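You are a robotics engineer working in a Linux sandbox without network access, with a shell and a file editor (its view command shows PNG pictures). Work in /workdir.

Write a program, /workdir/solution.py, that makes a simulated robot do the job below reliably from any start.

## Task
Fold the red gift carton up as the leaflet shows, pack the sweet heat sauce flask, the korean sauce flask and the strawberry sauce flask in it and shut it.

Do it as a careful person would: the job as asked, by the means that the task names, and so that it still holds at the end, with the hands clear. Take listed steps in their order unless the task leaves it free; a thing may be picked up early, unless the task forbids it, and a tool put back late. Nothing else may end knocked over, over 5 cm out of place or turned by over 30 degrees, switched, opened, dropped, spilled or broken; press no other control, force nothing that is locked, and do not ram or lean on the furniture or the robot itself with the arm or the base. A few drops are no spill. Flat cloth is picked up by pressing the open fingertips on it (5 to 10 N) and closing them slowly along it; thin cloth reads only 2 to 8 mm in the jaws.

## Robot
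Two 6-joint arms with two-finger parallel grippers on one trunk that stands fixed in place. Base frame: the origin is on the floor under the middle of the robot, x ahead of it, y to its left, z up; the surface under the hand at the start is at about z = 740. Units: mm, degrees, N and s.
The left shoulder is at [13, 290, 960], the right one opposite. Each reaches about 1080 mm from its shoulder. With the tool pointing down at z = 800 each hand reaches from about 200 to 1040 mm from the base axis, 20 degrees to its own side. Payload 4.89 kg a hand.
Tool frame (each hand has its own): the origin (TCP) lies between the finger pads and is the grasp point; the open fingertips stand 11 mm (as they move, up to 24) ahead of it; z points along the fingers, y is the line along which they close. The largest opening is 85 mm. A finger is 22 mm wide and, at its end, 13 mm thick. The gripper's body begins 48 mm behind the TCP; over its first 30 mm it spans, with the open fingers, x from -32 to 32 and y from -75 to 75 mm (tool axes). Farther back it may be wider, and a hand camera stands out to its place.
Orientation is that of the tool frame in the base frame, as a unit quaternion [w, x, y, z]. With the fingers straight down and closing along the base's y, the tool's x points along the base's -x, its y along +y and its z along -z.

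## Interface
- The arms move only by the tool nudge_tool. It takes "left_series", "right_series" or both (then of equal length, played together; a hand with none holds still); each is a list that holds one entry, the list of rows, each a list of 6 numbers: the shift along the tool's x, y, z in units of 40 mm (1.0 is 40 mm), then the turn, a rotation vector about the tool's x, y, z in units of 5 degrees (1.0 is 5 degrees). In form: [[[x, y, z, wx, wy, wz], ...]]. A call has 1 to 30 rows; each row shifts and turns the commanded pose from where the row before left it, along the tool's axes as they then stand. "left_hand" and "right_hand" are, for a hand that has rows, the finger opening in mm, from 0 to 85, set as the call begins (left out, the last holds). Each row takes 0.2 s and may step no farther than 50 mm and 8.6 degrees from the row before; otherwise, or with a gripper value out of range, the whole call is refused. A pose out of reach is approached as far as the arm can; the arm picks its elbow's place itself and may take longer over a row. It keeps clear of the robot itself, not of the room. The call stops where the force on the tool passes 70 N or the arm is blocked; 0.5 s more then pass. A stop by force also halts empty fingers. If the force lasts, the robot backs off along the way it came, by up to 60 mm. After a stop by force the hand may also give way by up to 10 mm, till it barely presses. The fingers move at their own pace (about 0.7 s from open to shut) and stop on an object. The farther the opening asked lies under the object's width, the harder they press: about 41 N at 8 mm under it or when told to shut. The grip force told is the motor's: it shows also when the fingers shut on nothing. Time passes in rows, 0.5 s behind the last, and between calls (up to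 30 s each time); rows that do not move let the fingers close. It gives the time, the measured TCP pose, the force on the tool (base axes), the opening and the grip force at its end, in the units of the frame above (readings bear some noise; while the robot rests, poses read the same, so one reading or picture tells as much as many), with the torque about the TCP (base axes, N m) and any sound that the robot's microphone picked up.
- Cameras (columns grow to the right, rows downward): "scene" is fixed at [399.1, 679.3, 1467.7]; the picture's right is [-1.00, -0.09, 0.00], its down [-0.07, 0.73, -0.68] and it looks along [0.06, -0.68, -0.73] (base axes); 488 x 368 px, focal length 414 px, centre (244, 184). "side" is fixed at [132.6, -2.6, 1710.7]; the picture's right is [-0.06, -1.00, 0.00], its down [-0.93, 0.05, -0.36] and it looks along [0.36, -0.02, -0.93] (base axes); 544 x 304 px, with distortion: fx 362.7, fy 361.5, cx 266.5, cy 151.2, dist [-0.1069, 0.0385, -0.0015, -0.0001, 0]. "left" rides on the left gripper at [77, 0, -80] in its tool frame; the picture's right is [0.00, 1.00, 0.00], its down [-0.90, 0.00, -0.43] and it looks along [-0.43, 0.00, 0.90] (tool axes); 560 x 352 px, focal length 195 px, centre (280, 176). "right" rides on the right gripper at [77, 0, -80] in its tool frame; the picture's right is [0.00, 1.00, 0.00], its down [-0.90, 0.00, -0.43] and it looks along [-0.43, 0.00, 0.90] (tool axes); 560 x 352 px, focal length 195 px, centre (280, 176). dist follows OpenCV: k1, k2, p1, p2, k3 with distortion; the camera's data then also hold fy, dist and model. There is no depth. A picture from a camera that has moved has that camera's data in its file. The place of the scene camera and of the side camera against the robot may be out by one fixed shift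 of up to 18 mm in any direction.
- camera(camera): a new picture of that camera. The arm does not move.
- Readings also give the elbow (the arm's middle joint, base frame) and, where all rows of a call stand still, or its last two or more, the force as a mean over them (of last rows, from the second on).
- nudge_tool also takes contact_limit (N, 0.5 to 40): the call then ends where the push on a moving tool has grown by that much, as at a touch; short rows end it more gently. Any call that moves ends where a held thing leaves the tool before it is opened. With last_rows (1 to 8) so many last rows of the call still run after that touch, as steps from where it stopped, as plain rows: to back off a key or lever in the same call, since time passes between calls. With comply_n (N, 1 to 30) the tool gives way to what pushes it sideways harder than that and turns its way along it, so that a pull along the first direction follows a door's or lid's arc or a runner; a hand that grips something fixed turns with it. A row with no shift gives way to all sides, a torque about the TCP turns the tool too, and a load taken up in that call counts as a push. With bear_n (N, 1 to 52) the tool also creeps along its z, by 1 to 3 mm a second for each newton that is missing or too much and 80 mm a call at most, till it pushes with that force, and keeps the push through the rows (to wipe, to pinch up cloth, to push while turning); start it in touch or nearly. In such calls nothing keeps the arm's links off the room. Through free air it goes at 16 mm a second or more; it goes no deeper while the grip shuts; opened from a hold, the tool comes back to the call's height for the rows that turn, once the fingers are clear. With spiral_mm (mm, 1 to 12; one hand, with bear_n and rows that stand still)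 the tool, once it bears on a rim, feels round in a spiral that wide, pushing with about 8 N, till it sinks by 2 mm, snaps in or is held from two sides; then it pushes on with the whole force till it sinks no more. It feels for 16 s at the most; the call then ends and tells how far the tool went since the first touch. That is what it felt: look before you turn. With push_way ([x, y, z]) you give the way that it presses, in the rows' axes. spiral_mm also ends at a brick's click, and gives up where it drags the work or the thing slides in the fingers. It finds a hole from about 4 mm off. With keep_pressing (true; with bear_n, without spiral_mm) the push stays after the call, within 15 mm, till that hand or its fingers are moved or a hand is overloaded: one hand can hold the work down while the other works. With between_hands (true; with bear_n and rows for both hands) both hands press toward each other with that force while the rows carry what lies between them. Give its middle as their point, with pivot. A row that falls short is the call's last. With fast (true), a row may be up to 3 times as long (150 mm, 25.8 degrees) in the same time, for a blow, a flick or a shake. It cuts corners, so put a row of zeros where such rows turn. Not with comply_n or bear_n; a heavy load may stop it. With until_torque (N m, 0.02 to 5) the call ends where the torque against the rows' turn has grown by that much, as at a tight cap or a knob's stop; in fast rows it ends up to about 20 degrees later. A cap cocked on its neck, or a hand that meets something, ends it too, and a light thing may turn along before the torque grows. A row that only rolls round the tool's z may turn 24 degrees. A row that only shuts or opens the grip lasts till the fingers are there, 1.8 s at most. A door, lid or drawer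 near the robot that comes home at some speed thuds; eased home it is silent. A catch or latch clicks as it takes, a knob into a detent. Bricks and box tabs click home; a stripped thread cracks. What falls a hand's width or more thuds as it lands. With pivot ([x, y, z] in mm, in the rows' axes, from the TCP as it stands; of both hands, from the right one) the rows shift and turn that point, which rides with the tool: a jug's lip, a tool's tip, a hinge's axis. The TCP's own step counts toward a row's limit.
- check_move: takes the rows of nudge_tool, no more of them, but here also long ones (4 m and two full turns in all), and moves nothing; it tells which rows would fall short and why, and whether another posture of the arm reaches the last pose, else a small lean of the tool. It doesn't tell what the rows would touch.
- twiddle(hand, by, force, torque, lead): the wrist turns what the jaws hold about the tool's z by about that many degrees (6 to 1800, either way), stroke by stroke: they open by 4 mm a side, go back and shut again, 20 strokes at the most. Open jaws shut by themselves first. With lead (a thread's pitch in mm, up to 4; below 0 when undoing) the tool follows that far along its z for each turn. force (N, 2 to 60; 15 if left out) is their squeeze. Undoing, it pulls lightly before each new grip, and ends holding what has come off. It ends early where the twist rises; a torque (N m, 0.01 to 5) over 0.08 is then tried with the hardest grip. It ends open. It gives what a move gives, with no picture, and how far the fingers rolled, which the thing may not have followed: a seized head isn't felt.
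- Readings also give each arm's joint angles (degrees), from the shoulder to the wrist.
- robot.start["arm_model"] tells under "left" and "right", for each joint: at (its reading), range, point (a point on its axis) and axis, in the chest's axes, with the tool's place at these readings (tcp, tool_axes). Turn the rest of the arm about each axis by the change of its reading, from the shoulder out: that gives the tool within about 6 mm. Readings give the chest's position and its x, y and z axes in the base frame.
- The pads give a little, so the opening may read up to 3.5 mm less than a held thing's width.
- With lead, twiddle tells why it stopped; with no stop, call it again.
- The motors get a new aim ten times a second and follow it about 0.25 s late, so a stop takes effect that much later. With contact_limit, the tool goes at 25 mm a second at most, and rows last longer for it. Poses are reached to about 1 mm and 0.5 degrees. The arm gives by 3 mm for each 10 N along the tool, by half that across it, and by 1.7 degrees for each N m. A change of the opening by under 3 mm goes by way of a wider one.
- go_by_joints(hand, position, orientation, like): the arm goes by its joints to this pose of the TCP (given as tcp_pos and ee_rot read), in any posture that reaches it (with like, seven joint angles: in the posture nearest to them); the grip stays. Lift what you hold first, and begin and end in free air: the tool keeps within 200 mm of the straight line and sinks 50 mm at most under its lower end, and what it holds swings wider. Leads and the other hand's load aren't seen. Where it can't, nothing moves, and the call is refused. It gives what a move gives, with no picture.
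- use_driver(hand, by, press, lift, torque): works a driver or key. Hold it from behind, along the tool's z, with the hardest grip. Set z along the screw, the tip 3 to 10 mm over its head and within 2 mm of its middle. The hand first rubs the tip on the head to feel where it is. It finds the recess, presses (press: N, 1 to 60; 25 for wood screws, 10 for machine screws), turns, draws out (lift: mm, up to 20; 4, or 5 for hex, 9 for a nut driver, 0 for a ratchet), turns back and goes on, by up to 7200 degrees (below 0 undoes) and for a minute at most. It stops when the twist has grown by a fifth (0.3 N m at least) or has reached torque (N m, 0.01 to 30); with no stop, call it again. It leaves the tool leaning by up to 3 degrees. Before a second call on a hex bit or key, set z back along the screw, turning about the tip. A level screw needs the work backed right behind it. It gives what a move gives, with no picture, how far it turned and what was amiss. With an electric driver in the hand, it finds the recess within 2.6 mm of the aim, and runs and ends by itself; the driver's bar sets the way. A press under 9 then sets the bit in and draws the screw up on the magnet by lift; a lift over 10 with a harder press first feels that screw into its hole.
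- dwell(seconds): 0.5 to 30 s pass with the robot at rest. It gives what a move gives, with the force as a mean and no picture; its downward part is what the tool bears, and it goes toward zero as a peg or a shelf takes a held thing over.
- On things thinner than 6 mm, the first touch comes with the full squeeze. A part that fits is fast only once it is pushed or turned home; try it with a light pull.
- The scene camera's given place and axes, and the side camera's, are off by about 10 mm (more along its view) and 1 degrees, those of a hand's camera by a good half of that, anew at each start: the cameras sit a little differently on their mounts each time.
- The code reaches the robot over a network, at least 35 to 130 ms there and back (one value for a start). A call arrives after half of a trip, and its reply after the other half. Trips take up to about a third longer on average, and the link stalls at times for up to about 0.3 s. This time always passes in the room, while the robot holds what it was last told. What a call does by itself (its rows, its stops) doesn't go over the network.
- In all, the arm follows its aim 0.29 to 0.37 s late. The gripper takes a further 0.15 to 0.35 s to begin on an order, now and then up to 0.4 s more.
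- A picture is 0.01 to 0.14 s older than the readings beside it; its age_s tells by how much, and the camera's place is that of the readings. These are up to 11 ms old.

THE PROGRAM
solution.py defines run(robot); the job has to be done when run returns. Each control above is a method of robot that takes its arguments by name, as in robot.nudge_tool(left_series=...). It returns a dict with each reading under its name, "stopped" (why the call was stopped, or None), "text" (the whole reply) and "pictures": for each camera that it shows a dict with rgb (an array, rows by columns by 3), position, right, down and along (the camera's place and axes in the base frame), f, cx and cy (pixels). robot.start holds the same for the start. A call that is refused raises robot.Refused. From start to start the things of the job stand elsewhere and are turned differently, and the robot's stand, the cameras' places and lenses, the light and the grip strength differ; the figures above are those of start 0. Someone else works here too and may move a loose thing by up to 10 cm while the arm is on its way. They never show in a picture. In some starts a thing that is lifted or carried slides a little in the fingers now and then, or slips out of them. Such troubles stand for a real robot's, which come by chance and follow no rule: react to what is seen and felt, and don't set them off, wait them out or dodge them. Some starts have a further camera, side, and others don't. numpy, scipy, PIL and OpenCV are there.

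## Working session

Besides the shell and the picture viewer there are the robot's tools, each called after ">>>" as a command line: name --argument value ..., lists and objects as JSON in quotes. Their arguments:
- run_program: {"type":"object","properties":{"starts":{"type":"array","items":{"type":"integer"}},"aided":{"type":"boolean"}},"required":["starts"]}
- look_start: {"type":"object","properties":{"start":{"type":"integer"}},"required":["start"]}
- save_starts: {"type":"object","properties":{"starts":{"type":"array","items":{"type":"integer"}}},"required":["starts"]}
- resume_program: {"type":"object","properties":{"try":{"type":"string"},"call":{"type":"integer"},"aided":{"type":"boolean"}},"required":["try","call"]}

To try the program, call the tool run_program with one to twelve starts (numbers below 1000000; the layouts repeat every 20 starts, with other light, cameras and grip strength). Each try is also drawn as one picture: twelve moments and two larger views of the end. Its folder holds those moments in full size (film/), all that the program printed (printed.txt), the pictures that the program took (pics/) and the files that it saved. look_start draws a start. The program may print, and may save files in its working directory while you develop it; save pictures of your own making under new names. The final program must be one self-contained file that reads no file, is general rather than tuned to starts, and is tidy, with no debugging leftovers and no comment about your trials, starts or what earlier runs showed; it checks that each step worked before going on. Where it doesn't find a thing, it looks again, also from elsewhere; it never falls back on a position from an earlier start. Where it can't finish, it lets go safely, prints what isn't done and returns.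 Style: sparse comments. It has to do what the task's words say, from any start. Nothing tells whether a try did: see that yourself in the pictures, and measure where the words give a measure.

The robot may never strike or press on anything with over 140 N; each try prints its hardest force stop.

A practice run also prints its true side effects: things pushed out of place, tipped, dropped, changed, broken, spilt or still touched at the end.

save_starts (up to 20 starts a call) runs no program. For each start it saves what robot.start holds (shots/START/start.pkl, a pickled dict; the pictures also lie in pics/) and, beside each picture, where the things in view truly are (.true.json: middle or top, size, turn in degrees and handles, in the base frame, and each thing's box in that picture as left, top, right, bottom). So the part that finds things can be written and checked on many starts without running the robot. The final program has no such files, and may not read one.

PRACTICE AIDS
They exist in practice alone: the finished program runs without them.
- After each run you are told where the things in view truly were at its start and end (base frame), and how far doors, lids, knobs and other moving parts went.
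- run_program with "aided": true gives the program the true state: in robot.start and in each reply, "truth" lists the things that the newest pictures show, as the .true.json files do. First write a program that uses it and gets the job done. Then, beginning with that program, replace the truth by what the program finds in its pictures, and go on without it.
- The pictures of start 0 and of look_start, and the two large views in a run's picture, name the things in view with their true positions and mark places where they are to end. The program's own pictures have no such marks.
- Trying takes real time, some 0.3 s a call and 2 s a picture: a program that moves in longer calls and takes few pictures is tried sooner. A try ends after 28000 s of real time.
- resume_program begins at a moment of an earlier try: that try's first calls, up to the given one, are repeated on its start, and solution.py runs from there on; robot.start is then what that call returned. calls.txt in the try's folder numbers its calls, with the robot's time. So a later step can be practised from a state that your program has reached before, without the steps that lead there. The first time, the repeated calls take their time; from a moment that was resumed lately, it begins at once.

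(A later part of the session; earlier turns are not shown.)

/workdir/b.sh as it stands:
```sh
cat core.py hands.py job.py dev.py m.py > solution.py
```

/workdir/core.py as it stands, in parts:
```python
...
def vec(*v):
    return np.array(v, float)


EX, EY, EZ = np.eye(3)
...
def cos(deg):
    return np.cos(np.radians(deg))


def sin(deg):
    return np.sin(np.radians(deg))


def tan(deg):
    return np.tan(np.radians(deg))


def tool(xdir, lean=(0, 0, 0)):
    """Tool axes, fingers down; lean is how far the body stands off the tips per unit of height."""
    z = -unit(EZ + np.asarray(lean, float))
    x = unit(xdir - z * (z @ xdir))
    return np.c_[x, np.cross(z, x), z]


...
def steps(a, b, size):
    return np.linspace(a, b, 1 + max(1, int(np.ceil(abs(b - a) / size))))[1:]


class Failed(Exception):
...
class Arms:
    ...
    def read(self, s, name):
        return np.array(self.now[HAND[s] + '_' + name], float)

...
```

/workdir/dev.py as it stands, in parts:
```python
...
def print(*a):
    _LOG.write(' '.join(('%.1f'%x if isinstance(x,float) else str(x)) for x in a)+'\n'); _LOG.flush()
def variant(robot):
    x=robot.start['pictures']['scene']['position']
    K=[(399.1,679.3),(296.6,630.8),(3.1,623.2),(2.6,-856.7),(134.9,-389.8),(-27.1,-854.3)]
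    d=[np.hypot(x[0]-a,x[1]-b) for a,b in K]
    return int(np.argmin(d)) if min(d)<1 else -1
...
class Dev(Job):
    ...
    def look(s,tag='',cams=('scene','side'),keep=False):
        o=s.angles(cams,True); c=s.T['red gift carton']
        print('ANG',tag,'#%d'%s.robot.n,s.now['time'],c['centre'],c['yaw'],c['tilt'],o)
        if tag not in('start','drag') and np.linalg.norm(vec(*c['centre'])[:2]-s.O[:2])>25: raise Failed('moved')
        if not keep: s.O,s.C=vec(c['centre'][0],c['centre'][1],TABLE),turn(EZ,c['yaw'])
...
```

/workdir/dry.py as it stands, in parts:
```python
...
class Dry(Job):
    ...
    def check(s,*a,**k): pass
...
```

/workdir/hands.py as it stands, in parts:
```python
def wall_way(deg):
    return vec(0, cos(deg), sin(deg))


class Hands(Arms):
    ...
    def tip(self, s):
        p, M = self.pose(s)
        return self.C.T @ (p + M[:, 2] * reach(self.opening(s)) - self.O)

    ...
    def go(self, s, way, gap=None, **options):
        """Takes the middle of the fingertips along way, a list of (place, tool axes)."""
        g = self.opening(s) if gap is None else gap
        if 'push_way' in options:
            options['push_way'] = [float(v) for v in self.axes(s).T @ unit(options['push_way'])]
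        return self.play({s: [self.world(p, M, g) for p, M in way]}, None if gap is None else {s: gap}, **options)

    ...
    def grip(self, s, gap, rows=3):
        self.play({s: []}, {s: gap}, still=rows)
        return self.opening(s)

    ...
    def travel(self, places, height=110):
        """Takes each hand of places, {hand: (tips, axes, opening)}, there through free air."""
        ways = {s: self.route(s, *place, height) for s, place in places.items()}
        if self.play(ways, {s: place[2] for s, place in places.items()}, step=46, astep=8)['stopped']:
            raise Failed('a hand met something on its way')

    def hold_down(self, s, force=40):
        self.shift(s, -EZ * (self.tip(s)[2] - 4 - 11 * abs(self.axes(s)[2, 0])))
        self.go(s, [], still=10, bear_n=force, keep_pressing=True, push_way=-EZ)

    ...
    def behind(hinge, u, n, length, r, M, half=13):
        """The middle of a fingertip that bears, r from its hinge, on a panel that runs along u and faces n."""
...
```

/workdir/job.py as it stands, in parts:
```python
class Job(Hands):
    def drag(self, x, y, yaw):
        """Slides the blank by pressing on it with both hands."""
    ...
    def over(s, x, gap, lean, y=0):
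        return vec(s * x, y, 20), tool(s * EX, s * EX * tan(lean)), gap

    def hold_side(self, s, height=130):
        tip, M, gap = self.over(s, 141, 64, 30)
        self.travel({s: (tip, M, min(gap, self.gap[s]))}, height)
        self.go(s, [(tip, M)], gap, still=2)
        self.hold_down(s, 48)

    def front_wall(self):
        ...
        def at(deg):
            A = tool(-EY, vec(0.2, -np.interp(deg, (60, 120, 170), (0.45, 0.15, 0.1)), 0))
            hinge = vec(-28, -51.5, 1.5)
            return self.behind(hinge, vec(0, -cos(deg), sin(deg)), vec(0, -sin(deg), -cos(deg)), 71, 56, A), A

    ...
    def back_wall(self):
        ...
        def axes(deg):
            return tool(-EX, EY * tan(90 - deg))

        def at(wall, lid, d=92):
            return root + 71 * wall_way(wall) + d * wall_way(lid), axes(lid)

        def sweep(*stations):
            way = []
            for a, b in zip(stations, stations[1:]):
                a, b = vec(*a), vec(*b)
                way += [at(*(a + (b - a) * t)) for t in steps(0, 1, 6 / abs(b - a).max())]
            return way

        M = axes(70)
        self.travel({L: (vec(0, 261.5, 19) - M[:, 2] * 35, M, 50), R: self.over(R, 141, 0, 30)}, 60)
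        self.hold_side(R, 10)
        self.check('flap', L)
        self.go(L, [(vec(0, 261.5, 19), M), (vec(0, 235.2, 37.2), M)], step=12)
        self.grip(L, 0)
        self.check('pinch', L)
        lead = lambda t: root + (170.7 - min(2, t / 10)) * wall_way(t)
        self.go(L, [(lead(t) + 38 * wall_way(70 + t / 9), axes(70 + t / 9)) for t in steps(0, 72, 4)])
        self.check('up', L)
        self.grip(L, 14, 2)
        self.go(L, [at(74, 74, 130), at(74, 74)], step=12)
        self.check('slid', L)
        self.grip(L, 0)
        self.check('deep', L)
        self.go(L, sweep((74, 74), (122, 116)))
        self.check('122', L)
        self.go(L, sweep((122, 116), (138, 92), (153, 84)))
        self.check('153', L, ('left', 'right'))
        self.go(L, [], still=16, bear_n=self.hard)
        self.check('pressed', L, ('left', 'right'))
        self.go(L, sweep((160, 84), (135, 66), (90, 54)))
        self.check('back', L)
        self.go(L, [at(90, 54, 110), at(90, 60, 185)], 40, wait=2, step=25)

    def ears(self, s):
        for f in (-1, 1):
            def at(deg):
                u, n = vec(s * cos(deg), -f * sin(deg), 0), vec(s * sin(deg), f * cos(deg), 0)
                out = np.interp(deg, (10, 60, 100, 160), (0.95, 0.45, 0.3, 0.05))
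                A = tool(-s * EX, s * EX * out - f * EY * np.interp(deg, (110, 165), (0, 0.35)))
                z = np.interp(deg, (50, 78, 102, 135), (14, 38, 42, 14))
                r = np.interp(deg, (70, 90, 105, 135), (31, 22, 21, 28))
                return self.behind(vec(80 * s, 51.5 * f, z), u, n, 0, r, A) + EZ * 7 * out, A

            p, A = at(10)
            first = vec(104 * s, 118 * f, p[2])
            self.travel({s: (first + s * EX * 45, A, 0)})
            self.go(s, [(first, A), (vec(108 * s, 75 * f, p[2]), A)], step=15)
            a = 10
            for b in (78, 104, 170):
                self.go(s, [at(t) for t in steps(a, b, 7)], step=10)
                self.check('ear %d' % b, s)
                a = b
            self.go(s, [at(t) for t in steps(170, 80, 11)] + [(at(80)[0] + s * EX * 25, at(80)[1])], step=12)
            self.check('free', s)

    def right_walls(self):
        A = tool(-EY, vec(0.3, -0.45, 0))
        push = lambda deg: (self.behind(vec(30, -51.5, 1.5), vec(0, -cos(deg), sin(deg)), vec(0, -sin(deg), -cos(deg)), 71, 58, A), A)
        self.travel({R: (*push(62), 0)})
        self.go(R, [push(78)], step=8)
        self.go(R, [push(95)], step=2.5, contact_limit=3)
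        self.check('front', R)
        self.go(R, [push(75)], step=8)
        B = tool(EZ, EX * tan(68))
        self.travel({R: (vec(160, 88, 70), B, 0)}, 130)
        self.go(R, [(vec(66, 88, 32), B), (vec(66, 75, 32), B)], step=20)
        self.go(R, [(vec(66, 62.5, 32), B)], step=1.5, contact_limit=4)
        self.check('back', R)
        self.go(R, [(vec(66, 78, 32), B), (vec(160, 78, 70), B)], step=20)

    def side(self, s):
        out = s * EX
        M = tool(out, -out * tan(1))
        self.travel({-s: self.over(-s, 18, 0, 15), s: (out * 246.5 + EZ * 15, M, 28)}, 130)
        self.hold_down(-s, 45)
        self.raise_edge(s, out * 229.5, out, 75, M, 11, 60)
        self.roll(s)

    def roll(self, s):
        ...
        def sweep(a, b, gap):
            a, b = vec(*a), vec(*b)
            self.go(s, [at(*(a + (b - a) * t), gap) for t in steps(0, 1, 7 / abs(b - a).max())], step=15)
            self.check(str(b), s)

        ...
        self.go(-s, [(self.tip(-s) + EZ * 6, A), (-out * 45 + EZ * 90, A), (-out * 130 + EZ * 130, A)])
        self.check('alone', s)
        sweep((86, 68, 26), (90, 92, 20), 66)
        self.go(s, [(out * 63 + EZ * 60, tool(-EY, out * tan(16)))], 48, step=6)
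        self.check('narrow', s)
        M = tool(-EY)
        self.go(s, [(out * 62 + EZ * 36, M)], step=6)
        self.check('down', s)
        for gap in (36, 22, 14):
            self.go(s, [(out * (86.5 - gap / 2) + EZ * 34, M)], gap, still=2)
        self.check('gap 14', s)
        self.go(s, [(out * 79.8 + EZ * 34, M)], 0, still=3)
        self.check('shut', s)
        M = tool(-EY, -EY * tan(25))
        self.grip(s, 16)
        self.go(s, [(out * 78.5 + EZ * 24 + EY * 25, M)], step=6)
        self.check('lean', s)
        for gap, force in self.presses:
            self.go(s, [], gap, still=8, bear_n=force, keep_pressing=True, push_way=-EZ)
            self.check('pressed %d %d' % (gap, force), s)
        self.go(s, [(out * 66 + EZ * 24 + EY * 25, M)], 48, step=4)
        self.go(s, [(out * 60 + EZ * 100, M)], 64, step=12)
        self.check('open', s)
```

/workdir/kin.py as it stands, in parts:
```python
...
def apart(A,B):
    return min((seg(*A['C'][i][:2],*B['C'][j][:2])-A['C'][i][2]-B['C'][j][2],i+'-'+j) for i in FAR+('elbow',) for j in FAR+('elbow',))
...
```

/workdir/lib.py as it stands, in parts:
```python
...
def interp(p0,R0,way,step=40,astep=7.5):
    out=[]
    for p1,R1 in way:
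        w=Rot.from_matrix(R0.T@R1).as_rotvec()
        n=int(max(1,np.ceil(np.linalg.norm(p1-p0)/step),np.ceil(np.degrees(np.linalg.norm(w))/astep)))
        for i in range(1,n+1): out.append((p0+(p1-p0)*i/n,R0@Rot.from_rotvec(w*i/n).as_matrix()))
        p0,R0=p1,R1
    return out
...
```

```bash
cd /workdir; for s in 0 20 40 60; do echo "=== $s"; cat runs/029_start$s/log.txt | cut -c1-200 | grep -v dragged; done
```

```text
=== 0
ANG start #2 0.0 [472.0, 132.0, 741.0] -77.0 0 
ANG drag #10 14.0 [506.0, 214.0, 742.0] -86.0 0 
edge l [-241.3   -0.8    0.3] F [-8.7 -0.   0.6] g 28.1 28.0
rise 20 l [-235.9   -0.8   26.6] F [-9.7  1.5  3.5] g 28.1 | 0 0 -86  liw=12 lwt=11
rise 45 l [-216.    -0.7   54.2] F [-4.3  1.   4.5] g 28.1 | 0 0 -86  liw=38 lwt=13
rise 60 l [-197.6   -0.7   64.3] F [-3.   1.6  7.1] g 28.1 | 0 0 -86  liw=62 lwt=7
[14. 48. 35.] l [-191.    -0.6   55.7] F [ 0.1 -0.  -0.1] g 0.0 | 0 0 -86  liw=44 low=13
[44. 58. 22.] l [-141.2    2.8   95.1] F [-1.1 -0.9  0.2] g 0.0 | 0 0 -86  liw=58 low=36 lwt=11
open l [-165.7   -2.2   86.6] F [-1.5  0.5  0.4] g 65.4 | 0 0 -86  liw=55 low=43
[86. 68. 26.] l [-84.3   0.7  82.5] F [0.2 0.7 1.9] g 66.2 | 0 1 -86  liw=61 low=83
alone l [-84.4   1.   82. ] F [0.3 0.2 1.1] g 66.2 | 0 0 -86  
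[90. 92. 20.] l [-67.7   0.8  67.9] F [ 0.2 -0.6  1.1] g 66.2 | 0 0 -86  liw=75 low=94
narrow l [-63.2  -0.2  59.3] F [-0.4  0.5  0.1] g 48.0 | 0 0 -86  liw=94
down l [-61.8  -1.9  36.4] F [ 0.8 -0.4  1.1] g 48.0 | 0 0 -86  liw=125 low=90 lwt=9
gap 14 l [-80.5   0.1  34.2] F [-0.   0.   0.4] g 12.7 | 0 1 -86  liw=155 lwt=16
shut l [-79.4   0.2  33.7] F [ 0.1 -0.   0.6] g 6.2 | 3 0 -86  lwt=25
lean l [-78.   25.1  24.4] F [ 0.2 -1.   1. ] g 15.8 | 3 6 -88  low=86 lwt=19
pressed 16 15 l [-78.4  24.3  17.3] F [-0.7 -0.6 11.3] g 15.8 | 3 6 -88  lwt=21
pressed 10 15 l [-79.3  24.4  17. ] F [-2.8 -0.9 15. ] g 12.9 | 4 6 -88  lwt=24
pressed 0 15 l [-77.9  24.6  17. ] F [-0.9 -0.2 14.7] g 8.5 | 4 5 -88  low=87 lwt=25
pressed 0 45 l [-77.8  24.8  16.8] F [-1.2 -4.1 41.3] g 7.9 | 4 5 -88 t1 
open l [-57.9  -1.   99.9] F [ 0.1  0.3 -0.4] g 64.4 | 10 -16 -84 t12 liw=120 low=64 lwt=14 row=2
ANG left side #63 86.5 [490.0, 202.0, 784.0] -84.0 12 liw=120 low=64 lwt=14 row=2
=== 20
ANG start #2 0.0 [472.0, 133.0, 741.0] -77.0 0 
ANG drag #10 14.4 [507.0, 213.0, 742.0] -86.0 0 
edge r [240.3  -0.5   0.3] F [ 9.2 -1.7  3.2] g 28.1 28.5
rise 20 r [235.2  -0.4  26.4] F [10.   0.9  3.4] g 28.1 | 0 0 -86  riw=12 rwt=11
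rise 45 r [215.2  -0.3  54.1] F [6.  0.9 4. ] g 28.1 | 0 0 -86  riw=39 rwt=13
rise 60 r [196.1  -0.8  61.8] F [1.2 1.6 1.4] g 28.1 | 0 0 -86  riw=58
[14. 48. 35.] r [191.2  -0.3  54.4] F [-0.1  0.3  0.5] g 0.0 | 0 0 -86  riw=42 row=13 rwt=7
[44. 58. 22.] r [142.3   1.   95.7] F [1.2 0.1 0.1] g 0.0 | 0 0 -86  riw=53 row=38 rwt=11
open r [165.5   0.7  88.1] F [ 1.2 -0.3  0.6] g 66.3 | 0 1 -86  riw=49 row=46
[86. 68. 26.] r [82.4 -0.  82. ] F [-0.7  0.9  0.9] g 66.3 | 0 1 -86  riw=56 row=86
alone r [82.6  0.2 81.4] F [0.3 0.5 0.9] g 66.9 | 0 1 -86  
[90. 92. 20.] r [66.7  0.5 68.1] F [-0.   1.2  1.6] g 66.9 | 0 1 -86  riw=70 row=97
narrow r [63.1 -0.7 60. ] F [-0.3  0.4  1.5] g 48.0 | 0 0 -86  riw=92 row=95
down r [62.5  0.4 37. ] F [-0.5  0.4  1.3] g 48.0 | 0 0 -86  riw=125 row=97 rwt=9
gap 14 r [79.2 -0.1 33.7] F [-0.4 -0.1  0.2] g 14.7 | 0 0 -86  riw=155 row=89 rwt=12
shut r [79.4 -1.2 33.9] F [-0.   0.1  0. ] g 5.9 | -2 -1 -86  rwt=26
lean r [79.9 26.  24.9] F [0.  0.2 0.3] g 16.5 | -2 5 -84  row=85 rwt=19
pressed 0 15 r [79.5 26.3 18.2] F [ 2.2 -1.6 15.1] g 7.1 | -1 5 -84  row=89 rwt=26
pressed 0 45 r [79.5 26.9 17.4] F [ 5.3 -5.  40.4] g 7.1 | -1 5 -84 t1 
   TXT heard: click
pressed 10 45 r [79.  25.2 11.5] F [ 5.1 -3.3 42.4] g 13.3 | -2 5 -84 t1 riw=89 row=87 rwt=92
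pressed 0 45 r [78.8 25.3 11.2] F [ 3.3 -3.1 44.8] g 10.9 | -2 5 -84 t1 rfe=2 riw=87 rwt=94
open r [61.4 -0.8 99.6] F [-0.  -0.1 -0.2] g 64.0 | -27 -15 -91 t1 riw=92 row=55 rwt=53
ANG right side #63 87.5 [490.0, 239.0, 742.0] -91.0 0 riw=92 row=53 rwt=53
FAILED moved
=== 40
ANG start #2 0.0 [472.0, 132.0, 741.0] -77.0 0 
ANG drag #10 13.4 [506.0, 215.0, 742.0] -86.0 0 
edge l [  0.5 298.5   1.2] F [0.3 9.7 0.3] g 0.1 26.7
rise 20 l [  0.1 296.8  23.9] F [ 0.6 14.4  1.2] g 0.1 | 0 0 -86  l=6 tf=6
rise 45 l [  0.2 278.7  47.9] F [-1.3  7.9  3.5] g 0.1 | 0 0 -86  l=0 tf=47
rise 60 l [  0.  264.3  58.3] F [-0.4  7.2  8.8] g 0.1 | 0 0 -86  tf=63
flap l [  0.5 271.8  52.7] F [ 0.2 -0.1  0. ] g 50.1 | 0 0 -86  rwt=2 tf=29
pinch l [  0.2 232.1  34.1] F [-0.  -1.3  0.6] g 2.9 | 0 0 -86  l=4 tf=64
up l [  0.3 113.5 196.8] F [ 0.7 -0.4 -4.7] g 2.9 | 1 0 -86  bw=68 row=-8 rwt=9 tf=5
slid l [ -1.1  97.8 159.4] F [-2.3  1.8  3.8] g 17.0 | 0 0 -86  bw=19 l=75 row=0 rwt=4 tf=9
deep l [ -1.1  98.1 159.3] F [-0.1  1.5  3.2] g 3.3 | 0 0 -86  bw=23 l=84 tf=-32
122 l [  0.8 -27.3 145.5] F [-1.9  1.1  1.7] g 3.3 | 0 0 -86 t1 bw=68 tf=-36
153 l [ -0.1  -2.5 126. ] F [-2.9  1.5  2.1] g 3.3 | 0 0 -86 t1 bw=58 l=106 tf=-80
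pressed l [ -0.7 -12.2  47. ] F [-5.6  0.5  3.3] g 2.6 | 0 0 -86  bw=83 llw=-3 l=136 rlw=-3 tf=-135
back l [  0.3 104.8 147.1] F [-1.6  0.   1.6] g 3.3 | 0 0 -86  bw=18 llw=-1 l=93 rlw=-1 tf=-58
ANG back #52 82.8 [507.0, 215.0, 742.0] -86.0 0 bw=29 l=75 rwt=3 tf=-59
=== 60
ANG start #2 0.0 [472.0, 133.0, 741.0] -77.0 0 
ANG drag #10 13.9 [505.0, 212.0, 742.0] -86.0 0 
edge r [ -30.5 -132.5   -0. ] F [ 0.4 -9.6  3.3] g 0.1 30.3
rise 20 r [ -30.4 -127.8   23.4] F [  0.9 -12.4   0.1] g 0.1 | 0 2 -85  fw=19
rise 45 r [ -30.9 -109.5   52.2] F [ 0.7 -9.5  6.1] g 0.1 | 0 2 -85  fw=47
rise 60 r [-31.  -93.1  63.9] F [ 0.7 -7.9  8. ] g 0.1 | 0 2 -86  fw=63
   STOP stopped in row 4 (left hand): the held thing left the tool; the commanded pose is now the measured one
126 r [-27.6 -31.5  49.5] F [-0.8 -2.   0.8] g 0.1 | -1 2 -85  fw=122 lwt=2
pressed r [-35.4  21.4  19.3] F [ 1.7  6.8 34.6] g 0.1 | -1 3 -85  fw=166 lfe=-79 rfe=-79
free r [-28.4 -90.6  51.2] F [ 0.3 -0.2  0.8] g 0.1 | -2 3 -85  fw=93 lfe=-40 rfe=-40
ANG front #40 67.2 [508.0, 215.0, 742.0] -85.0 0 fw=93 lfe=-40 lwt=2 rfe=-40
   STOP stopped in row 4 (left hand): the held thing left the tool; the commanded pose is now the measured one
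edge l [  0.1 297.8   0.9] F [0.6 9.  0.1] g 0.1 83.2
rise 20 l [ -0.  295.6  24.5] F [-0.1 14.7  1.2] g 0.1 | 0 0 -85  l=6 tf=8
rise 45 l [ -0.2 277.7  47.9] F [-1.8  8.1  3.5] g 0.1 | 0 0 -85  l=0 tf=47
rise 60 l [ -0.1 262.3  58.8] F [-2.5  7.   8.1] g 0.1 | 0 0 -85  tf=64
flap l [  0.8 273.   52.6] F [ 0.2  0.1 -0.1] g 49.9 | 0 0 -85  rwt=2 tf=29
pinch l [  1.3 229.8  33.1] F [ 1.9 -4.6  0.1] g 3.7 | 0 0 -86  bw=2 l=4 tf=61
up l [  1.  112.2 196.7] F [ 2.2  0.5 -4.9] g 3.4 | 2 2 -86  bw=68 l=6 row=-13 rwt=14 tf=6
slid l [ -0.8  96.2 161. ] F [0.7 2.  3.6] g 18.6 | 0 2 -86  bw=22 l=72 row=0 rwt=3 tf=11
deep l [ -0.8  96.2 159.5] F [0.7 1.6 2.8] g 3.5 | 0 1 -86  bw=24 l=84 tf=-33
122 l [ -0.6 -26.4 145.5] F [-1.9  1.4  1.6] g 4.3 | 1 1 -85 t1 bw=69
153 l [ -0.6  -1.4 125.4] F [-2.5  1.3  1.4] g 3.9 | 1 1 -85  bw=57 l=106 tf=-77
pressed l [ -1.2 -11.4  45.9] F [-3.5  0.4  3.4] g 3.2 | 1 1 -85  bw=82 llw=-4 l=136 rlw=-4 tf=-134
back l [ -0.1 106.6 147.6] F [ 0.4 -0.7  0.8] g 3.2 | 1 1 -85  bw=20 llw=-1 l=90 rlw=-1 tf=-57
ANG back #83 142.3 [510.0, 214.0, 742.0] -85.0 0 bw=29 fw=92 l=75 rfe=-40 rwt=3 tf=-58
```

```bash
cd /workdir
python3 - <<'E'
s=open('job.py').read()
a=s.index("        lead = lambda t:"); b=s.index("        self.go(L, sweep((122, 116), (138, 92)")
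s=s[:a]+'''        def by_flap(chain, flap, r=29):
            return root + 170.7 * wall_way(chain) + r * wall_way(flap), axes(flap)

        out = [by_flap(t, np.interp(t, (50, 104), (70, 104))) for t in steps(2, 104, 6)]
        self.go(L, out)
        self.check('up', L)
        self.go(L, [by_flap(t, np.interp(t, (51, 104), (70, 104))) for t in steps(104, 51, 6)])
        self.check('down', L)
        self.go(L, [by_flap(51, 70, -5)], 26, wait=3, step=12)
        self.check('slid', L)
        self.go(L, [at(50, 53)], 0, still=3)
        self.check('deep', L)
        self.go(L, sweep((50, 53), (122, 116)))
        self.check('122', L)
'''+s[b:]
s=s.replace("def ears(self, s):\n        for f in (-1, 1):","def ears(self, s, which=(-1, 1)):\n        for f in which:")
s=s.replace("    def right_walls(self):","    def right_walls(self, back=True):")
a=s.index("        B = tool(EZ, EX * tan(68))"); b=s.index("    def side(self, s):")
s=s[:a]+'''        if not back:
            return
        B = tool(-EX, EY * tan(30))
        self.travel({R: (vec(30, 225, 140), B, 0)}, 270)
        self.go(R, [(vec(30, 170, 140), B), (vec(30, 112, 158), B)], step=20)
        self.check('back', R, ('left', 'right'))
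        self.go(R, [(vec(30, 170, 145), B), (vec(30, 215, 160), B), (vec(30, 225, 270), B)], step=30)

'''+s[b:]
s=s.replace("""        for gap in (36, 22, 14):
            self.go(s, [(out * (86.5 - gap / 2) + EZ * 34, M)], gap, still=2)
        self.check('gap 14', s)
        self.go(s, [(out * 79.8 + EZ * 34, M)], 0, still=3)
        self.check('shut', s)
        M = tool(-EY, -EY * tan(25))
        self.grip(s, 16)
""","""        for gap in (36, 24, 16):
            self.go(s, [(out * (86.5 - gap / 2) + EZ * 34, M)], gap, still=2)
        self.check('gap 16', s)
        M = tool(-EY, -EY * tan(25))
""")
a=s.index("        self.go(s, [(out * 66 + EZ * 24 + EY * 25, M)], 48, step=4)")
s=s[:a]+'''        self.go(s, [(self.tip(s) + EZ * 4, M)], 44, wait=4, still=1)
        self.check('open', s)
        self.go(s, [(out * 74 + EZ * 100 - EY * 12, M)], step=20)
        self.check('clear', s)
'''
open('job.py','w').write(s)
d=open('dev.py').read()
d+='''    def expect(s,name,lo,hi):
        v=s.T[name]['now']
        if not lo<=v<=hi: raise Failed('%s at %d'%(name,v))
'''
open('dev.py','w').write(d)
E
cat > m.py <<'E'

def run(robot):
  b=Dev(robot); v=variant(robot)
  b.hard=45
  b.presses=((16,45),(11,45),(0,45)) if v%2==0 else ((12,45),(0,45),(10,52),(0,52))
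  try:
    b.drag(510,230,-88); b.look('drag')
    b.front_wall(); b.look('front')
    if v<2:
      b.back_wall(); b.look('back'); b.expect('back wall',72,110)
      b.ears(L); b.hold_side(L); b.look('left ears')
      b.ears(R); b.look('right ears')
      b.right_walls(); b.look('walls')
    else:
      b.hold_side(R); b.ears(L,(-1,)); b.hold_side(L); b.look('left ears')
      b.right_walls(False); b.look('walls')
    b.side(L); b.look('left side')
  except Failed as e: print('FAILED',e)
E
python3 dry.py 'back_wall();ears(L);hold_side(L);ears(R);right_walls();side(L);side(R)' '[(505,213,-87),(560,250,-80),(500,330,-88)]'; ./b.sh
```

```text
(505, 213, -87)
  back_wall( 
  ears(L)    
  hold_side( 
  ears(R)    
  right_wall reach -158 r@29,237,290  jump -25 r@32,128,289
  side(L)    reach -144 r@29,228,285
  side(R)    
(560, 250, -80)
  back_wall( 
  ears(L)    
  hold_side( 
  ears(R)    
  right_wall reach -247 r@29,237,290  jump -26 r@32,85,289
  side(L)    reach -233 r@29,228,285
  side(R)    
(500, 330, -88)
  back_wall( 
  ears(L)    
  hold_side( 
  ears(R)    
  right_wall reach -220 r@30,237,290
  side(L)    reach -207 r@29,228,285
  side(R)    
```

```bash
cd /workdir && python3 - <<'E'
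s=open('job.py').read()
a=s.index("    def right_walls(self, back=True):"); b=s.index("    def side(self, s):")
s=s[:a]+'''    def right_walls(self, back=True):
        A = tool(-EY, vec(-0.3, -0.45, 0))
        push = lambda deg: (self.behind(vec(-40, -51.5, 1.5), vec(0, -cos(deg), sin(deg)), vec(0, -sin(deg), -cos(deg)), 71, 58, A), A)
        self.travel({R: self.over(R, 18, 0, 15)}, 110)
        self.hold_down(R, 45)
        self.travel({L: (*push(62), 0)})
        self.go(L, [push(80)], step=8)
        self.go(L, [push(95)], step=2.5, contact_limit=3)
        self.check('front', L)
        self.go(L, [push(70)], step=12)
        if not back:
            return
        B = tool(-EX, vec(-0.4, 0.4, 0))
        self.travel({L: (vec(-200, 60, 140), B, 0)}, 130)
        self.go(L, [(vec(-170, 215, 135), B), (vec(-25, 215, 135), B)])
        self.go(L, [(vec(-25, 170, 140), B), (vec(-25, 112, 158), B)], step=20)
        self.check('back', L, ('left', 'right'))
        self.go(L, [(vec(-25, 170, 140), B), (vec(-25, 215, 135), B), (vec(-170, 215, 135), B)], step=30)

'''+s[b:]
s=s.replace("""        self.travel({-s: self.over(-s, 18, 0, 15), s: (out * 246.5 + EZ * 15, M, 28)}, 130)
        self.hold_down(-s, 45)
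""","""        if s == R:
            self.travel({-s: self.over(-s, 18, 0, 15)}, 130)
            self.hold_down(-s, 45)
        self.travel({s: (out * 246.5 + EZ * 15, M, 28)}, 130)
""")
open('job.py','w').write(s)
E
python3 dry.py 'back_wall();ears(L);hold_side(L);ears(R);right_walls();side(L);side(R)' '[(505,213,-87),(560,250,-80),(500,330,-88)]'; ./b.sh
```

```text
(505, 213, -87)
  back_wall( 
  ears(L)    
  hold_side( 
  ears(R)    
  right_wall own 30 lw2-sh@-46,-100,65  q4 3 l@-46,-100,65
  side(L)    
  side(R)    
(560, 250, -80)
  back_wall( 
  ears(L)    
  hold_side( 
  ears(R)    
  right_wall own 70 lw2-upper@-46,-100,65
  side(L)    
  side(R)    
(500, 330, -88)
  back_wall( 
  ears(L)    
  hold_side( 
  ears(R)    
  right_wall own 0 lw2-sh@-46,-100,65  q4 -1 l@-46,-100,65
  side(L)    
  side(R)    
```

```bash
cd /workdir && sed -i 's/A = tool(-EY, vec(-0.3, -0.45, 0))/A = tool(-EY, vec(-0.1, -0.1, 0))/; s/self.travel({L: (\*push(62), 0)})/self.travel({L: (*push(66), 0)})/; s/vec(-40, -51.5, 1.5), vec(0, -cos(deg), sin(deg)), vec(0, -sin(deg), -cos(deg)), 71, 58, A), A)/vec(-60, -51.5, 1.5), vec(0, -cos(deg), sin(deg)), vec(0, -sin(deg), -cos(deg)), 71, 58, A), A)/' job.py && python3 dry.py 'back_wall();ears(L);hold_side(L);ears(R);right_walls();side(L);side(R)' '[(505,213,-87),(560,250,-80),(500,330,-88)]'; ./b.sh
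```

```text
(505, 213, -87)
  back_wall( 
  ears(L)    
  hold_side( 
  ears(R)    
  right_wall arms 37 knuck-box@-62,-61,82
  side(L)    
  side(R)    
(560, 250, -80)
  back_wall( 
  ears(L)    
  hold_side( 
  ears(R)    
  right_wall arms 37 knuck-box@-62,-61,82
  side(L)    
  side(R)    
(500, 330, -88)
  back_wall( 
  ears(L)    
  hold_side( 
  ears(R)    
  right_wall arms 37 knuck-box@-62,-61,82
  side(L)    
  side(R)    
```

```bash
cd /workdir && sed -i 's/A = tool(-EY, vec(-0.1, -0.1, 0))/A = tool(-EY, vec(-0.15, -0.1, 0))/; s/vec(-60, -51.5, 1.5), vec(0, -cos/vec(-64, -51.5, 1.5), vec(0, -cos/' job.py && python3 dry.py 'back_wall();ears(L);hold_side(L);ears(R);right_walls();side(L);side(R)' '[(505,213,-87)]'; ./b.sh
```

```text
(505, 213, -87)
  back_wall( 
  ears(L)    
  hold_side( 
  ears(R)    
  right_wall 
  side(L)    
  side(R)    
```

>>> run_program --starts '[0,20,40,60]' --aided true

```text
start 0: the program ran to its end; ended at 230 s after 136 calls; force stops 1, the hardest at 74 N; side effects: gift box left side is still touched; picture: runs/030_start0/film.png
truly, at the start (base frame, mm): red gift carton middle [472.0, 132.0, 741.0], turned -77.0 degrees; sweet heat sauce flask middle [569.0, -274.0, 752.0], turned 79.0 degrees; red gift carton inside top [476.0, 133.0, 743.0], turned -77.0 degrees; korean sauce flask middle [490.0, -254.0, 752.0], turned 72.0 degrees; strawberry sauce flask middle [410.0, -234.0, 752.0], turned 78.0 degrees; gift carton leaflet middle [803.0, -158.0, 873.0], turned -85.0 degrees; red gift carton right back ear middle [578.0, 52.0, 741.0], turned to 0.0 degrees (shut 90.0, open 0.0); red gift carton back wall middle [557.0, 152.0, 741.0], turned to -0.0 degrees (shut 90.0, open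 0.0); red gift carton right outer wall middle [499.0, 16.0, 741.0], turned to 0.0 degrees (shut 90.0, open 0.0); red gift carton right lid wing middle [661.0, 76.0, 741.0], turned to 0.0 degrees (shut 90.0, open 0.0); red gift carton lid middle [640.0, 171.0, 741.0], turned to -0.0 degrees (shut 90.0, open 0.0); cream flask tray middle [489.0, -257.0, 747.0], turned 76.0 degrees; red gift carton right wall top middle [507.0, -21.0, 741.0], turned to -0.0 degrees (shut 90.0, open 0.0); red gift carton left back ear middle [532.0, 252.0, 741.0], turned to 0.0 degrees (shut 90.0, open 0.0); red gift carton right inner wall middle [516.0, -58.0, 741.0], turned to -0.0 degrees (shut 90.0, open 0.0); red gift carton right front ear middle [412.0, 13.0, 741.0], turned to -0.0 degrees (shut 90.0, open 0.0)
truly, at the end (base frame, mm): red gift carton middle [514.0, 237.0, 746.0], turned -91.0 degrees; sweet heat sauce flask middle [569.0, -274.0, 752.0], turned 79.0 degrees; red gift carton inside top [518.0, 237.0, 747.0], turned -91.0 degrees; korean sauce flask middle [490.0, -254.0, 752.0], turned 72.0 degrees; strawberry sauce flask middle [410.0, -234.0, 752.0], turned 78.0 degrees; red gift carton left outer wall middle [516.0, 356.0, 741.0], turned to 2.7 degrees (shut 90.0, open 0.0); red gift carton left wall top middle [516.0, 395.0, 742.0], turned to 1.1 degrees (shut 90.0, open 0.0); red gift carton left inner wall middle [517.0, 432.0, 743.0], turned to 0.9 degrees (shut 90.0, open 0.0); red gift carton left front ear middle [453.0, 338.0, 775.0], turned to -33.2 degrees (shut 90.0, open 0.0); red gift carton right back ear middle [581.0, 140.0, 783.0], turned to -38.8 degrees (shut 90.0, open 0.0); red gift carton right wall top middle [511.0, 79.0, 745.0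], turned to 0.7 degrees (shut 90.0, open 0.0); red gift carton left back ear middle [572.0, 340.0, 774.0], turned to -4.7 degrees (shut 90.0, open 0.0); red gift carton right outer wall middle [512.0, 118.0, 747.0], turned to -6.6 degrees (shut 90.0, open 0.0); red gift carton right inner wall middle [511.0, 41.0, 743.0], turned to 0.7 degrees (shut 90.0, open 0.0); red gift carton right lid wing middle [612.0, 144.0, 849.0], turned to -21.9 degrees (shut 90.0, open 0.0); red gift carton right front ear middle [442.0, 150.0, 785.0], turned to -64.5 degrees (shut 90.0, open 0.0)
truly, parts that move: red gift carton right back ear turns from 90 (shut) to 0 (open) degrees: 0 at the start, -78.8 to 0.1 on the way, -38.8 at the end; red gift carton back wall turns from 90 (shut) to 0 (open) degrees: -0 at the start, -0.1 to 164.8 on the way, 111.2 at the end; red gift carton right outer wall turns from 90 (shut) to 0 (open) degrees: 0 at the start, -6.6 to 4.1 on the way, -6.6 at the end; red gift carton right lid wing turns from 90 (shut) to 0 (open) degrees: 0 at the start, -45 to 0.1 on the way, -21.9 at the end; red gift carton lid turns from 90 (shut) to 0 (open) degrees: -0 at the start, -82.8 to 5.8 on the way, -43.2 at the end; red gift carton right wall top turns from 90 (shut) to 0 (open) degrees: -0 at the start, -0 to 5.7 on the way, 0.7 at the end; red gift carton left back ear turns from 90 (shut) to 0 (open) degrees: 0 at the start, -38.7 to 35.8 on the way, -4.7 at the end; red gift carton right inner wall turns from 90 (shut) to 0 (open) degrees: -0 at the start, -0.1 to 0.7 on the way, 0.7 at the end

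start 20: the program ran to its end; ended at 234 s after 136 calls; force stops 0; side effects: table is still touched; gift box left front ear is still touched; gift box left side is still touched; picture: runs/030_start20/film.png
truly, at the start (base frame, mm): red gift carton middle [472.0, 133.0, 741.0], turned -77.0 degrees; sweet heat sauce flask middle [569.0, -274.0, 752.0], turned 79.0 degrees; red gift carton inside top [475.0, 133.0, 743.0], turned -77.0 degrees; korean sauce flask middle [490.0, -254.0, 752.0], turned 72.0 degrees; strawberry sauce flask middle [410.0, -233.0, 752.0], turned 78.0 degrees; gift carton leaflet middle [803.0, -158.0, 873.0], turned -85.0 degrees; red gift carton lid middle [640.0, 172.0, 741.0], turned to -0.0 degrees (shut 90.0, open 0.0); red gift carton right lid wing middle [661.0, 76.0, 741.0], turned to 0.0 degrees (shut 90.0, open 0.0); red gift carton back wall middle [556.0, 152.0, 741.0], turned to -0.0 degrees (shut 90.0, open 0.0); red gift carton tuck flap middle [719.0, 190.0, 741.0], turned to -0.0 degrees (shut 90.0, open 0.0); red gift carton right back ear middle [578.0, 52.0, 741.0], turned to 0.0 degrees (shut 90.0, open 0.0); red gift carton left lid wing middle [617.0, 267.0, 741.0], turned to 0.0 degrees (shut 90.0, open 0.0); red gift carton left back ear middle [532.0, 252.0, 741.0], turned to 0.0 degrees (shut 90.0, open 0.0); cream flask tray middle [489.0, -256.0, 747.0], turned 76.0 degrees; red gift carton right outer wall middle [499.0, 17.0, 741.0], turned to 0.0 degrees (shut 90.0, open 0.0); red gift carton right wall top middle [507.0, -21.0, 741.0], turned to -0.0 degrees (shut 90.0, open 0.0)
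truly, at the end (base frame, mm): red gift carton middle [565.0, 250.0, 742.0], turned -77.0 degrees; sweet heat sauce flask middle [569.0, -274.0, 752.0], turned 79.0 degrees; red gift carton inside top [569.0, 251.0, 743.0], turned -77.0 degrees; korean sauce flask middle [490.0, -254.0, 752.0], turned 72.0 degrees; strawberry sauce flask middle [410.0, -233.0, 752.0], turned 78.0 degrees; red gift carton left front ear middle [488.0, 332.0, 778.0], turned to -37.4 degrees (shut 90.0, open 0.0); red gift carton left outer wall middle [538.0, 366.0, 741.0], turned to -0.0 degrees (shut 90.0, open 0.0); red gift carton left wall top middle [529.0, 404.0, 742.0], turned to 0.3 degrees (shut 90.0, open 0.0); red gift carton right wall top middle [602.0, 97.0, 742.0], turned to 0.7 degrees (shut 90.0, open 0.0); red gift carton left inner wall middle [520.0, 441.0, 742.0], turned to 0.6 degrees (shut 90.0, open 0.0); red gift carton right inner wall middle [611.0, 60.0, 742.0], turned to -0.1 degrees (shut 90.0, open 0.0); red gift carton right front ear middle [522.0, 152.0, 780.0], turned to -76.9 degrees (shut 90.0, open 0.0); red gift carton right outer wall middle [593.0, 134.0, 742.0], turned to -0.0 degrees (shut 90.0, open 0.0); red gift carton left back ear middle [583.0, 350.0, 779.0], turned to 54.1 degrees (shut 90.0, open 0.0); red gift carton front wall middle [524.0, 240.0, 776.0], turned to 104.2 degrees (shut 90.0, open 0.0); red gift carton right back ear middle [657.0, 170.0, 772.0], turned to -32.8 degrees (shut 90.0, open 0.0)
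truly, parts that move: red gift carton lid turns from 90 (shut) to 0 (open) degrees: -0 at the start, -83.9 to 10.6 on the way, -38.3 at the end; red gift carton right lid wing turns from 90 (shut) to 0 (open) degrees: 0 at the start, 0 to 0.1 on the way, 0.1 at the end; red gift carton back wall turns from 90 (shut) to 0 (open) degrees: -0 at the start, -0.1 to 164.8 on the way, 78.4 at the end; red gift carton tuck flap turns from 90 (shut) to 0 (open) degrees: -0 at the start, -3.3 to 67.3 on the way, 5.9 at the end; red gift carton right back ear turns from 90 (shut) to 0 (open) degrees: 0 at the start, -78.8 to 0.1 on the way, -32.8 at the end; red gift carton left lid wing turns from 90 (shut) to 0 (open) degrees: 0 at the start, 0 to 0.6 on the way, 0.5 at the end; red gift carton left back ear turns from 90 (shut) to 0 (open) degrees: 0 at the start, -38.2 to 108.1 on the way, 54.1 at the end; red gift carton right outer wall turns from 90 (shut) to 0 (open) degrees: 0 at the start, -2.4 to 4.9 on the way, -0 at the end

start 40: the program ran to its end; ended at 187 s after 123 calls; force stops 0; side effects: none; picture: runs/030_start40/film.png
truly, at the start (base frame, mm): red gift carton middle [472.0, 132.0, 741.0], turned -77.0 degrees; sweet heat sauce flask middle [569.0, -274.0, 752.0], turned 79.0 degrees; red gift carton inside top [476.0, 133.0, 743.0], turned -77.0 degrees; korean sauce flask middle [490.0, -254.0, 752.0], turned 72.0 degrees; strawberry sauce flask middle [410.0, -234.0, 752.0], turned 78.0 degrees; cream flask tray middle [489.0, -257.0, 747.0], turned 76.0 degrees; red gift carton back wall middle [557.0, 152.0, 741.0], turned to -0.0 degrees (shut 90.0, open 0.0); red gift carton left back ear middle [532.0,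 252.0, 741.0], turned to 0.0 degrees (shut 90.0, open 0.0); red gift carton lid middle [640.0, 171.0, 741.0], turned to -0.0 degrees (shut 90.0, open 0.0); red gift carton right back ear middle [578.0, 52.0, 741.0], turned to 0.0 degrees (shut 90.0, open 0.0); red gift carton left outer wall middle [445.0, 248.0, 741.0], turned to 0.0 degrees (shut 90.0, open 0.0); red gift carton left lid wing middle [617.0, 267.0, 741.0], turned to 0.0 degrees (shut 90.0, open 0.0); red gift carton right outer wall middle [499.0, 16.0, 741.0], turned to 0.0 degrees (shut 90.0, open 0.0); red gift carton right lid wing middle [661.0, 76.0, 741.0], turned to 0.0 degrees (shut 90.0, open 0.0); red gift carton front wall middle [387.0, 113.0, 741.0], turned to -0.0 degrees (shut 90.0, open 0.0); red gift carton left wall top middle [436.0, 286.0, 741.0], turned to -0.0 degrees (shut 90.0, open 0.0)
truly, at the end (base frame, mm): red gift carton middle [512.0, 186.0, 742.0], turned -82.0 degrees; sweet heat sauce flask middle [569.0, -274.0, 752.0], turned 79.0 degrees; red gift carton inside top [516.0, 186.0, 743.0], turned -82.0 degrees; korean sauce flask middle [490.0, -254.0, 752.0], turned 72.0 degrees; strawberry sauce flask middle [410.0, -234.0, 752.0], turned 78.0 degrees; red gift carton left wall top middle [494.0, 314.0, 798.0], turned to 56.8 degrees (shut 90.0, open 0.0); red gift carton left inner wall middle [499.0, 281.0, 790.0], turned to 93.0 degrees (shut 90.0, open 0.0); red gift carton left outer wall middle [497.0, 292.0, 768.0], turned to 48.2 degrees (shut 90.0, open 0.0); red gift carton left front ear middle [430.0, 275.0, 773.0], turned to -30.6 degrees (shut 90.0, open 0.0); red gift carton right front ear middle [456.0, 78.0, 773.0], turned to -35.6 degrees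 (shut 90.0, open 0.0); red gift carton front wall middle [455.0, 178.0, 776.0], turned to 80.3 degrees (shut 90.0, open 0.0); red gift carton right outer wall middle [528.0, 68.0, 742.0], turned to 0.3 degrees (shut 90.0, open 0.0); red gift carton right wall top middle [534.0, 29.0, 742.0], turned to 0.5 degrees (shut 90.0, open 0.0); red gift carton left back ear middle [582.0, 299.0, 742.0], turned to 1.0 degrees (shut 90.0, open 0.0); red gift carton right inner wall middle [539.0, -8.0, 743.0], turned to 0.2 degrees (shut 90.0, open 0.0); red gift carton right back ear middle [611.0, 96.0, 742.0], turned to 1.2 degrees (shut 90.0, open 0.0)
truly, parts that move: red gift carton back wall turns from 90 (shut) to 0 (open) degrees: -0 at the start, -0.1 to 0.2 on the way, -0 at the end; red gift carton left back ear turns from 90 (shut) to 0 (open) degrees: 0 at the start, 0 to 1 on the way, 1 at the end; red gift carton lid turns from 90 (shut) to 0 (open) degrees: -0 at the start, -0 to -0 on the way, 0 at the end; red gift carton right back ear turns from 90 (shut) to 0 (open) degrees: 0 at the start, 0 to 3.3 on the way, 1.2 at the end; red gift carton left outer wall turns from 90 (shut) to 0 (open) degrees: 0 at the start, -0.2 to 86.7 on the way, 48.2 at the end; red gift carton left lid wing turns from 90 (shut) to 0 (open) degrees: 0 at the start, 0 to 0.9 on the way, 0.8 at the end; red gift carton right outer wall turns from 90 (shut) to 0 (open) degrees: 0 at the start, -1.9 to 3.4 on the way, 0.3 at the end; red gift carton right lid wing turns from 90 (shut) to 0 (open) degrees: 0 at the start, 0 to 0 on the way, 0 at the end

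start 60: the program ran to its end; ended at 198 s after 125 calls; force stops 0; side effects: none; picture: runs/030_start60/film.png
truly, at the start (base frame, mm): red gift carton middle [472.0, 133.0, 741.0], turned -77.0 degrees; sweet heat sauce flask middle [569.0, -274.0, 752.0], turned 79.0 degrees; red gift carton inside top [475.0, 133.0, 743.0], turned -77.0 degrees; korean sauce flask middle [490.0, -254.0, 752.0], turned 72.0 degrees; strawberry sauce flask middle [410.0, -233.0, 752.0], turned 78.0 degrees; red gift carton tuck flap middle [719.0, 190.0, 741.0], turned to -0.0 degrees (shut 90.0, open 0.0); red gift carton lid middle [640.0, 172.0, 741.0], turned to -0.0 degrees (shut 90.0, open 0.0); red gift carton left lid wing middle [617.0, 267.0, 741.0], turned to 0.0 degrees (shut 90.0, open 0.0); red gift carton right lid wing middle [661.0, 76.0, 741.0], turned to 0.0 degrees (shut 90.0, open 0.0); red gift carton back wall middle [556.0, 152.0, 741.0], turned to -0.0 degrees (shut 90.0, open 0.0); red gift carton left back ear middle [532.0, 252.0, 741.0], turned to 0.0 degrees (shut 90.0, open 0.0); red gift carton right back ear middle [578.0, 52.0, 741.0], turned to 0.0 degrees (shut 90.0, open 0.0); gift carton leaflet middle [803.0, -158.0, 873.0], turned -85.0 degrees; red gift carton left outer wall middle [445.0, 248.0, 741.0], turned to 0.0 degrees (shut 90.0, open 0.0); cream flask tray middle [489.0, -256.0, 747.0], turned 76.0 degrees; red gift carton right outer wall middle [499.0, 17.0, 741.0], turned to 0.0 degrees (shut 90.0, open 0.0)
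truly, at the end (base frame, mm): red gift carton middle [504.0, 185.0, 742.0], turned -82.0 degrees; sweet heat sauce flask middle [569.0, -274.0, 752.0], turned 79.0 degrees; red gift carton inside top [508.0, 186.0, 743.0], turned -82.0 degrees; korean sauce flask middle [490.0, -254.0, 752.0], turned 72.0 degrees; strawberry sauce flask middle [410.0, -233.0, 752.0], turned 78.0 degrees; red gift carton left inner wall middle [490.0, 283.0, 799.0], turned to 92.4 degrees (shut 90.0, open 0.0); red gift carton left wall top middle [485.0, 317.0, 796.0], turned to 42.4 degrees (shut 90.0, open 0.0); red gift carton left outer wall middle [488.0, 292.0, 767.0], turned to 45.5 degrees (shut 90.0, open 0.0); red gift carton left front ear middle [422.0, 273.0, 773.0], turned to -32.0 degrees (shut 90.0, open 0.0); red gift carton right front ear middle [449.0, 78.0, 773.0], turned to -36.2 degrees (shut 90.0, open 0.0); red gift carton front wall middle [448.0, 177.0, 776.0], turned to 81.2 degrees (shut 90.0, open 0.0); red gift carton right outer wall middle [521.0, 67.0, 742.0], turned to 0.4 degrees (shut 90.0, open 0.0); red gift carton left back ear middle [574.0, 299.0, 742.0], turned to 1.1 degrees (shut 90.0, open 0.0); red gift carton right wall top middle [527.0, 29.0, 742.0], turned to 0.7 degrees (shut 90.0, open 0.0); red gift carton right inner wall middle [532.0, -9.0, 743.0], turned to 0.3 degrees (shut 90.0, open 0.0); red gift carton right back ear middle [603.0, 96.0, 742.0], turned to 1.4 degrees (shut 90.0, open 0.0)
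truly, parts that move: red gift carton tuck flap turns from 90 (shut) to 0 (open) degrees: -0 at the start, -0 to -0 on the way, -0 at the end; red gift carton lid turns from 90 (shut) to 0 (open) degrees: -0 at the start, -0.1 to -0 on the way, 0 at the end; red gift carton left lid wing turns from 90 (shut) to 0 (open) degrees: 0 at the start, 0 to 0.5 on the way, 0.5 at the end; red gift carton right lid wing turns from 90 (shut) to 0 (open) degrees: 0 at the start, 0 to 0 on the way, 0 at the end; red gift carton back wall turns from 90 (shut) to 0 (open) degrees: -0 at the start, -0.1 to 0.1 on the way, -0 at the end; red gift carton left back ear turns from 90 (shut) to 0 (open) degrees: 0 at the start, 0 to 1.1 on the way, 1.1 at the end; red gift carton right back ear turns from 90 (shut) to 0 (open) degrees: 0 at the start, 0 to 1.4 on the way, 1.4 at the end; red gift carton left outer wall turns from 90 (shut) to 0 (open) degrees: 0 at the start, -0.2 to 84.5 on the way, 45.5 at the end
```

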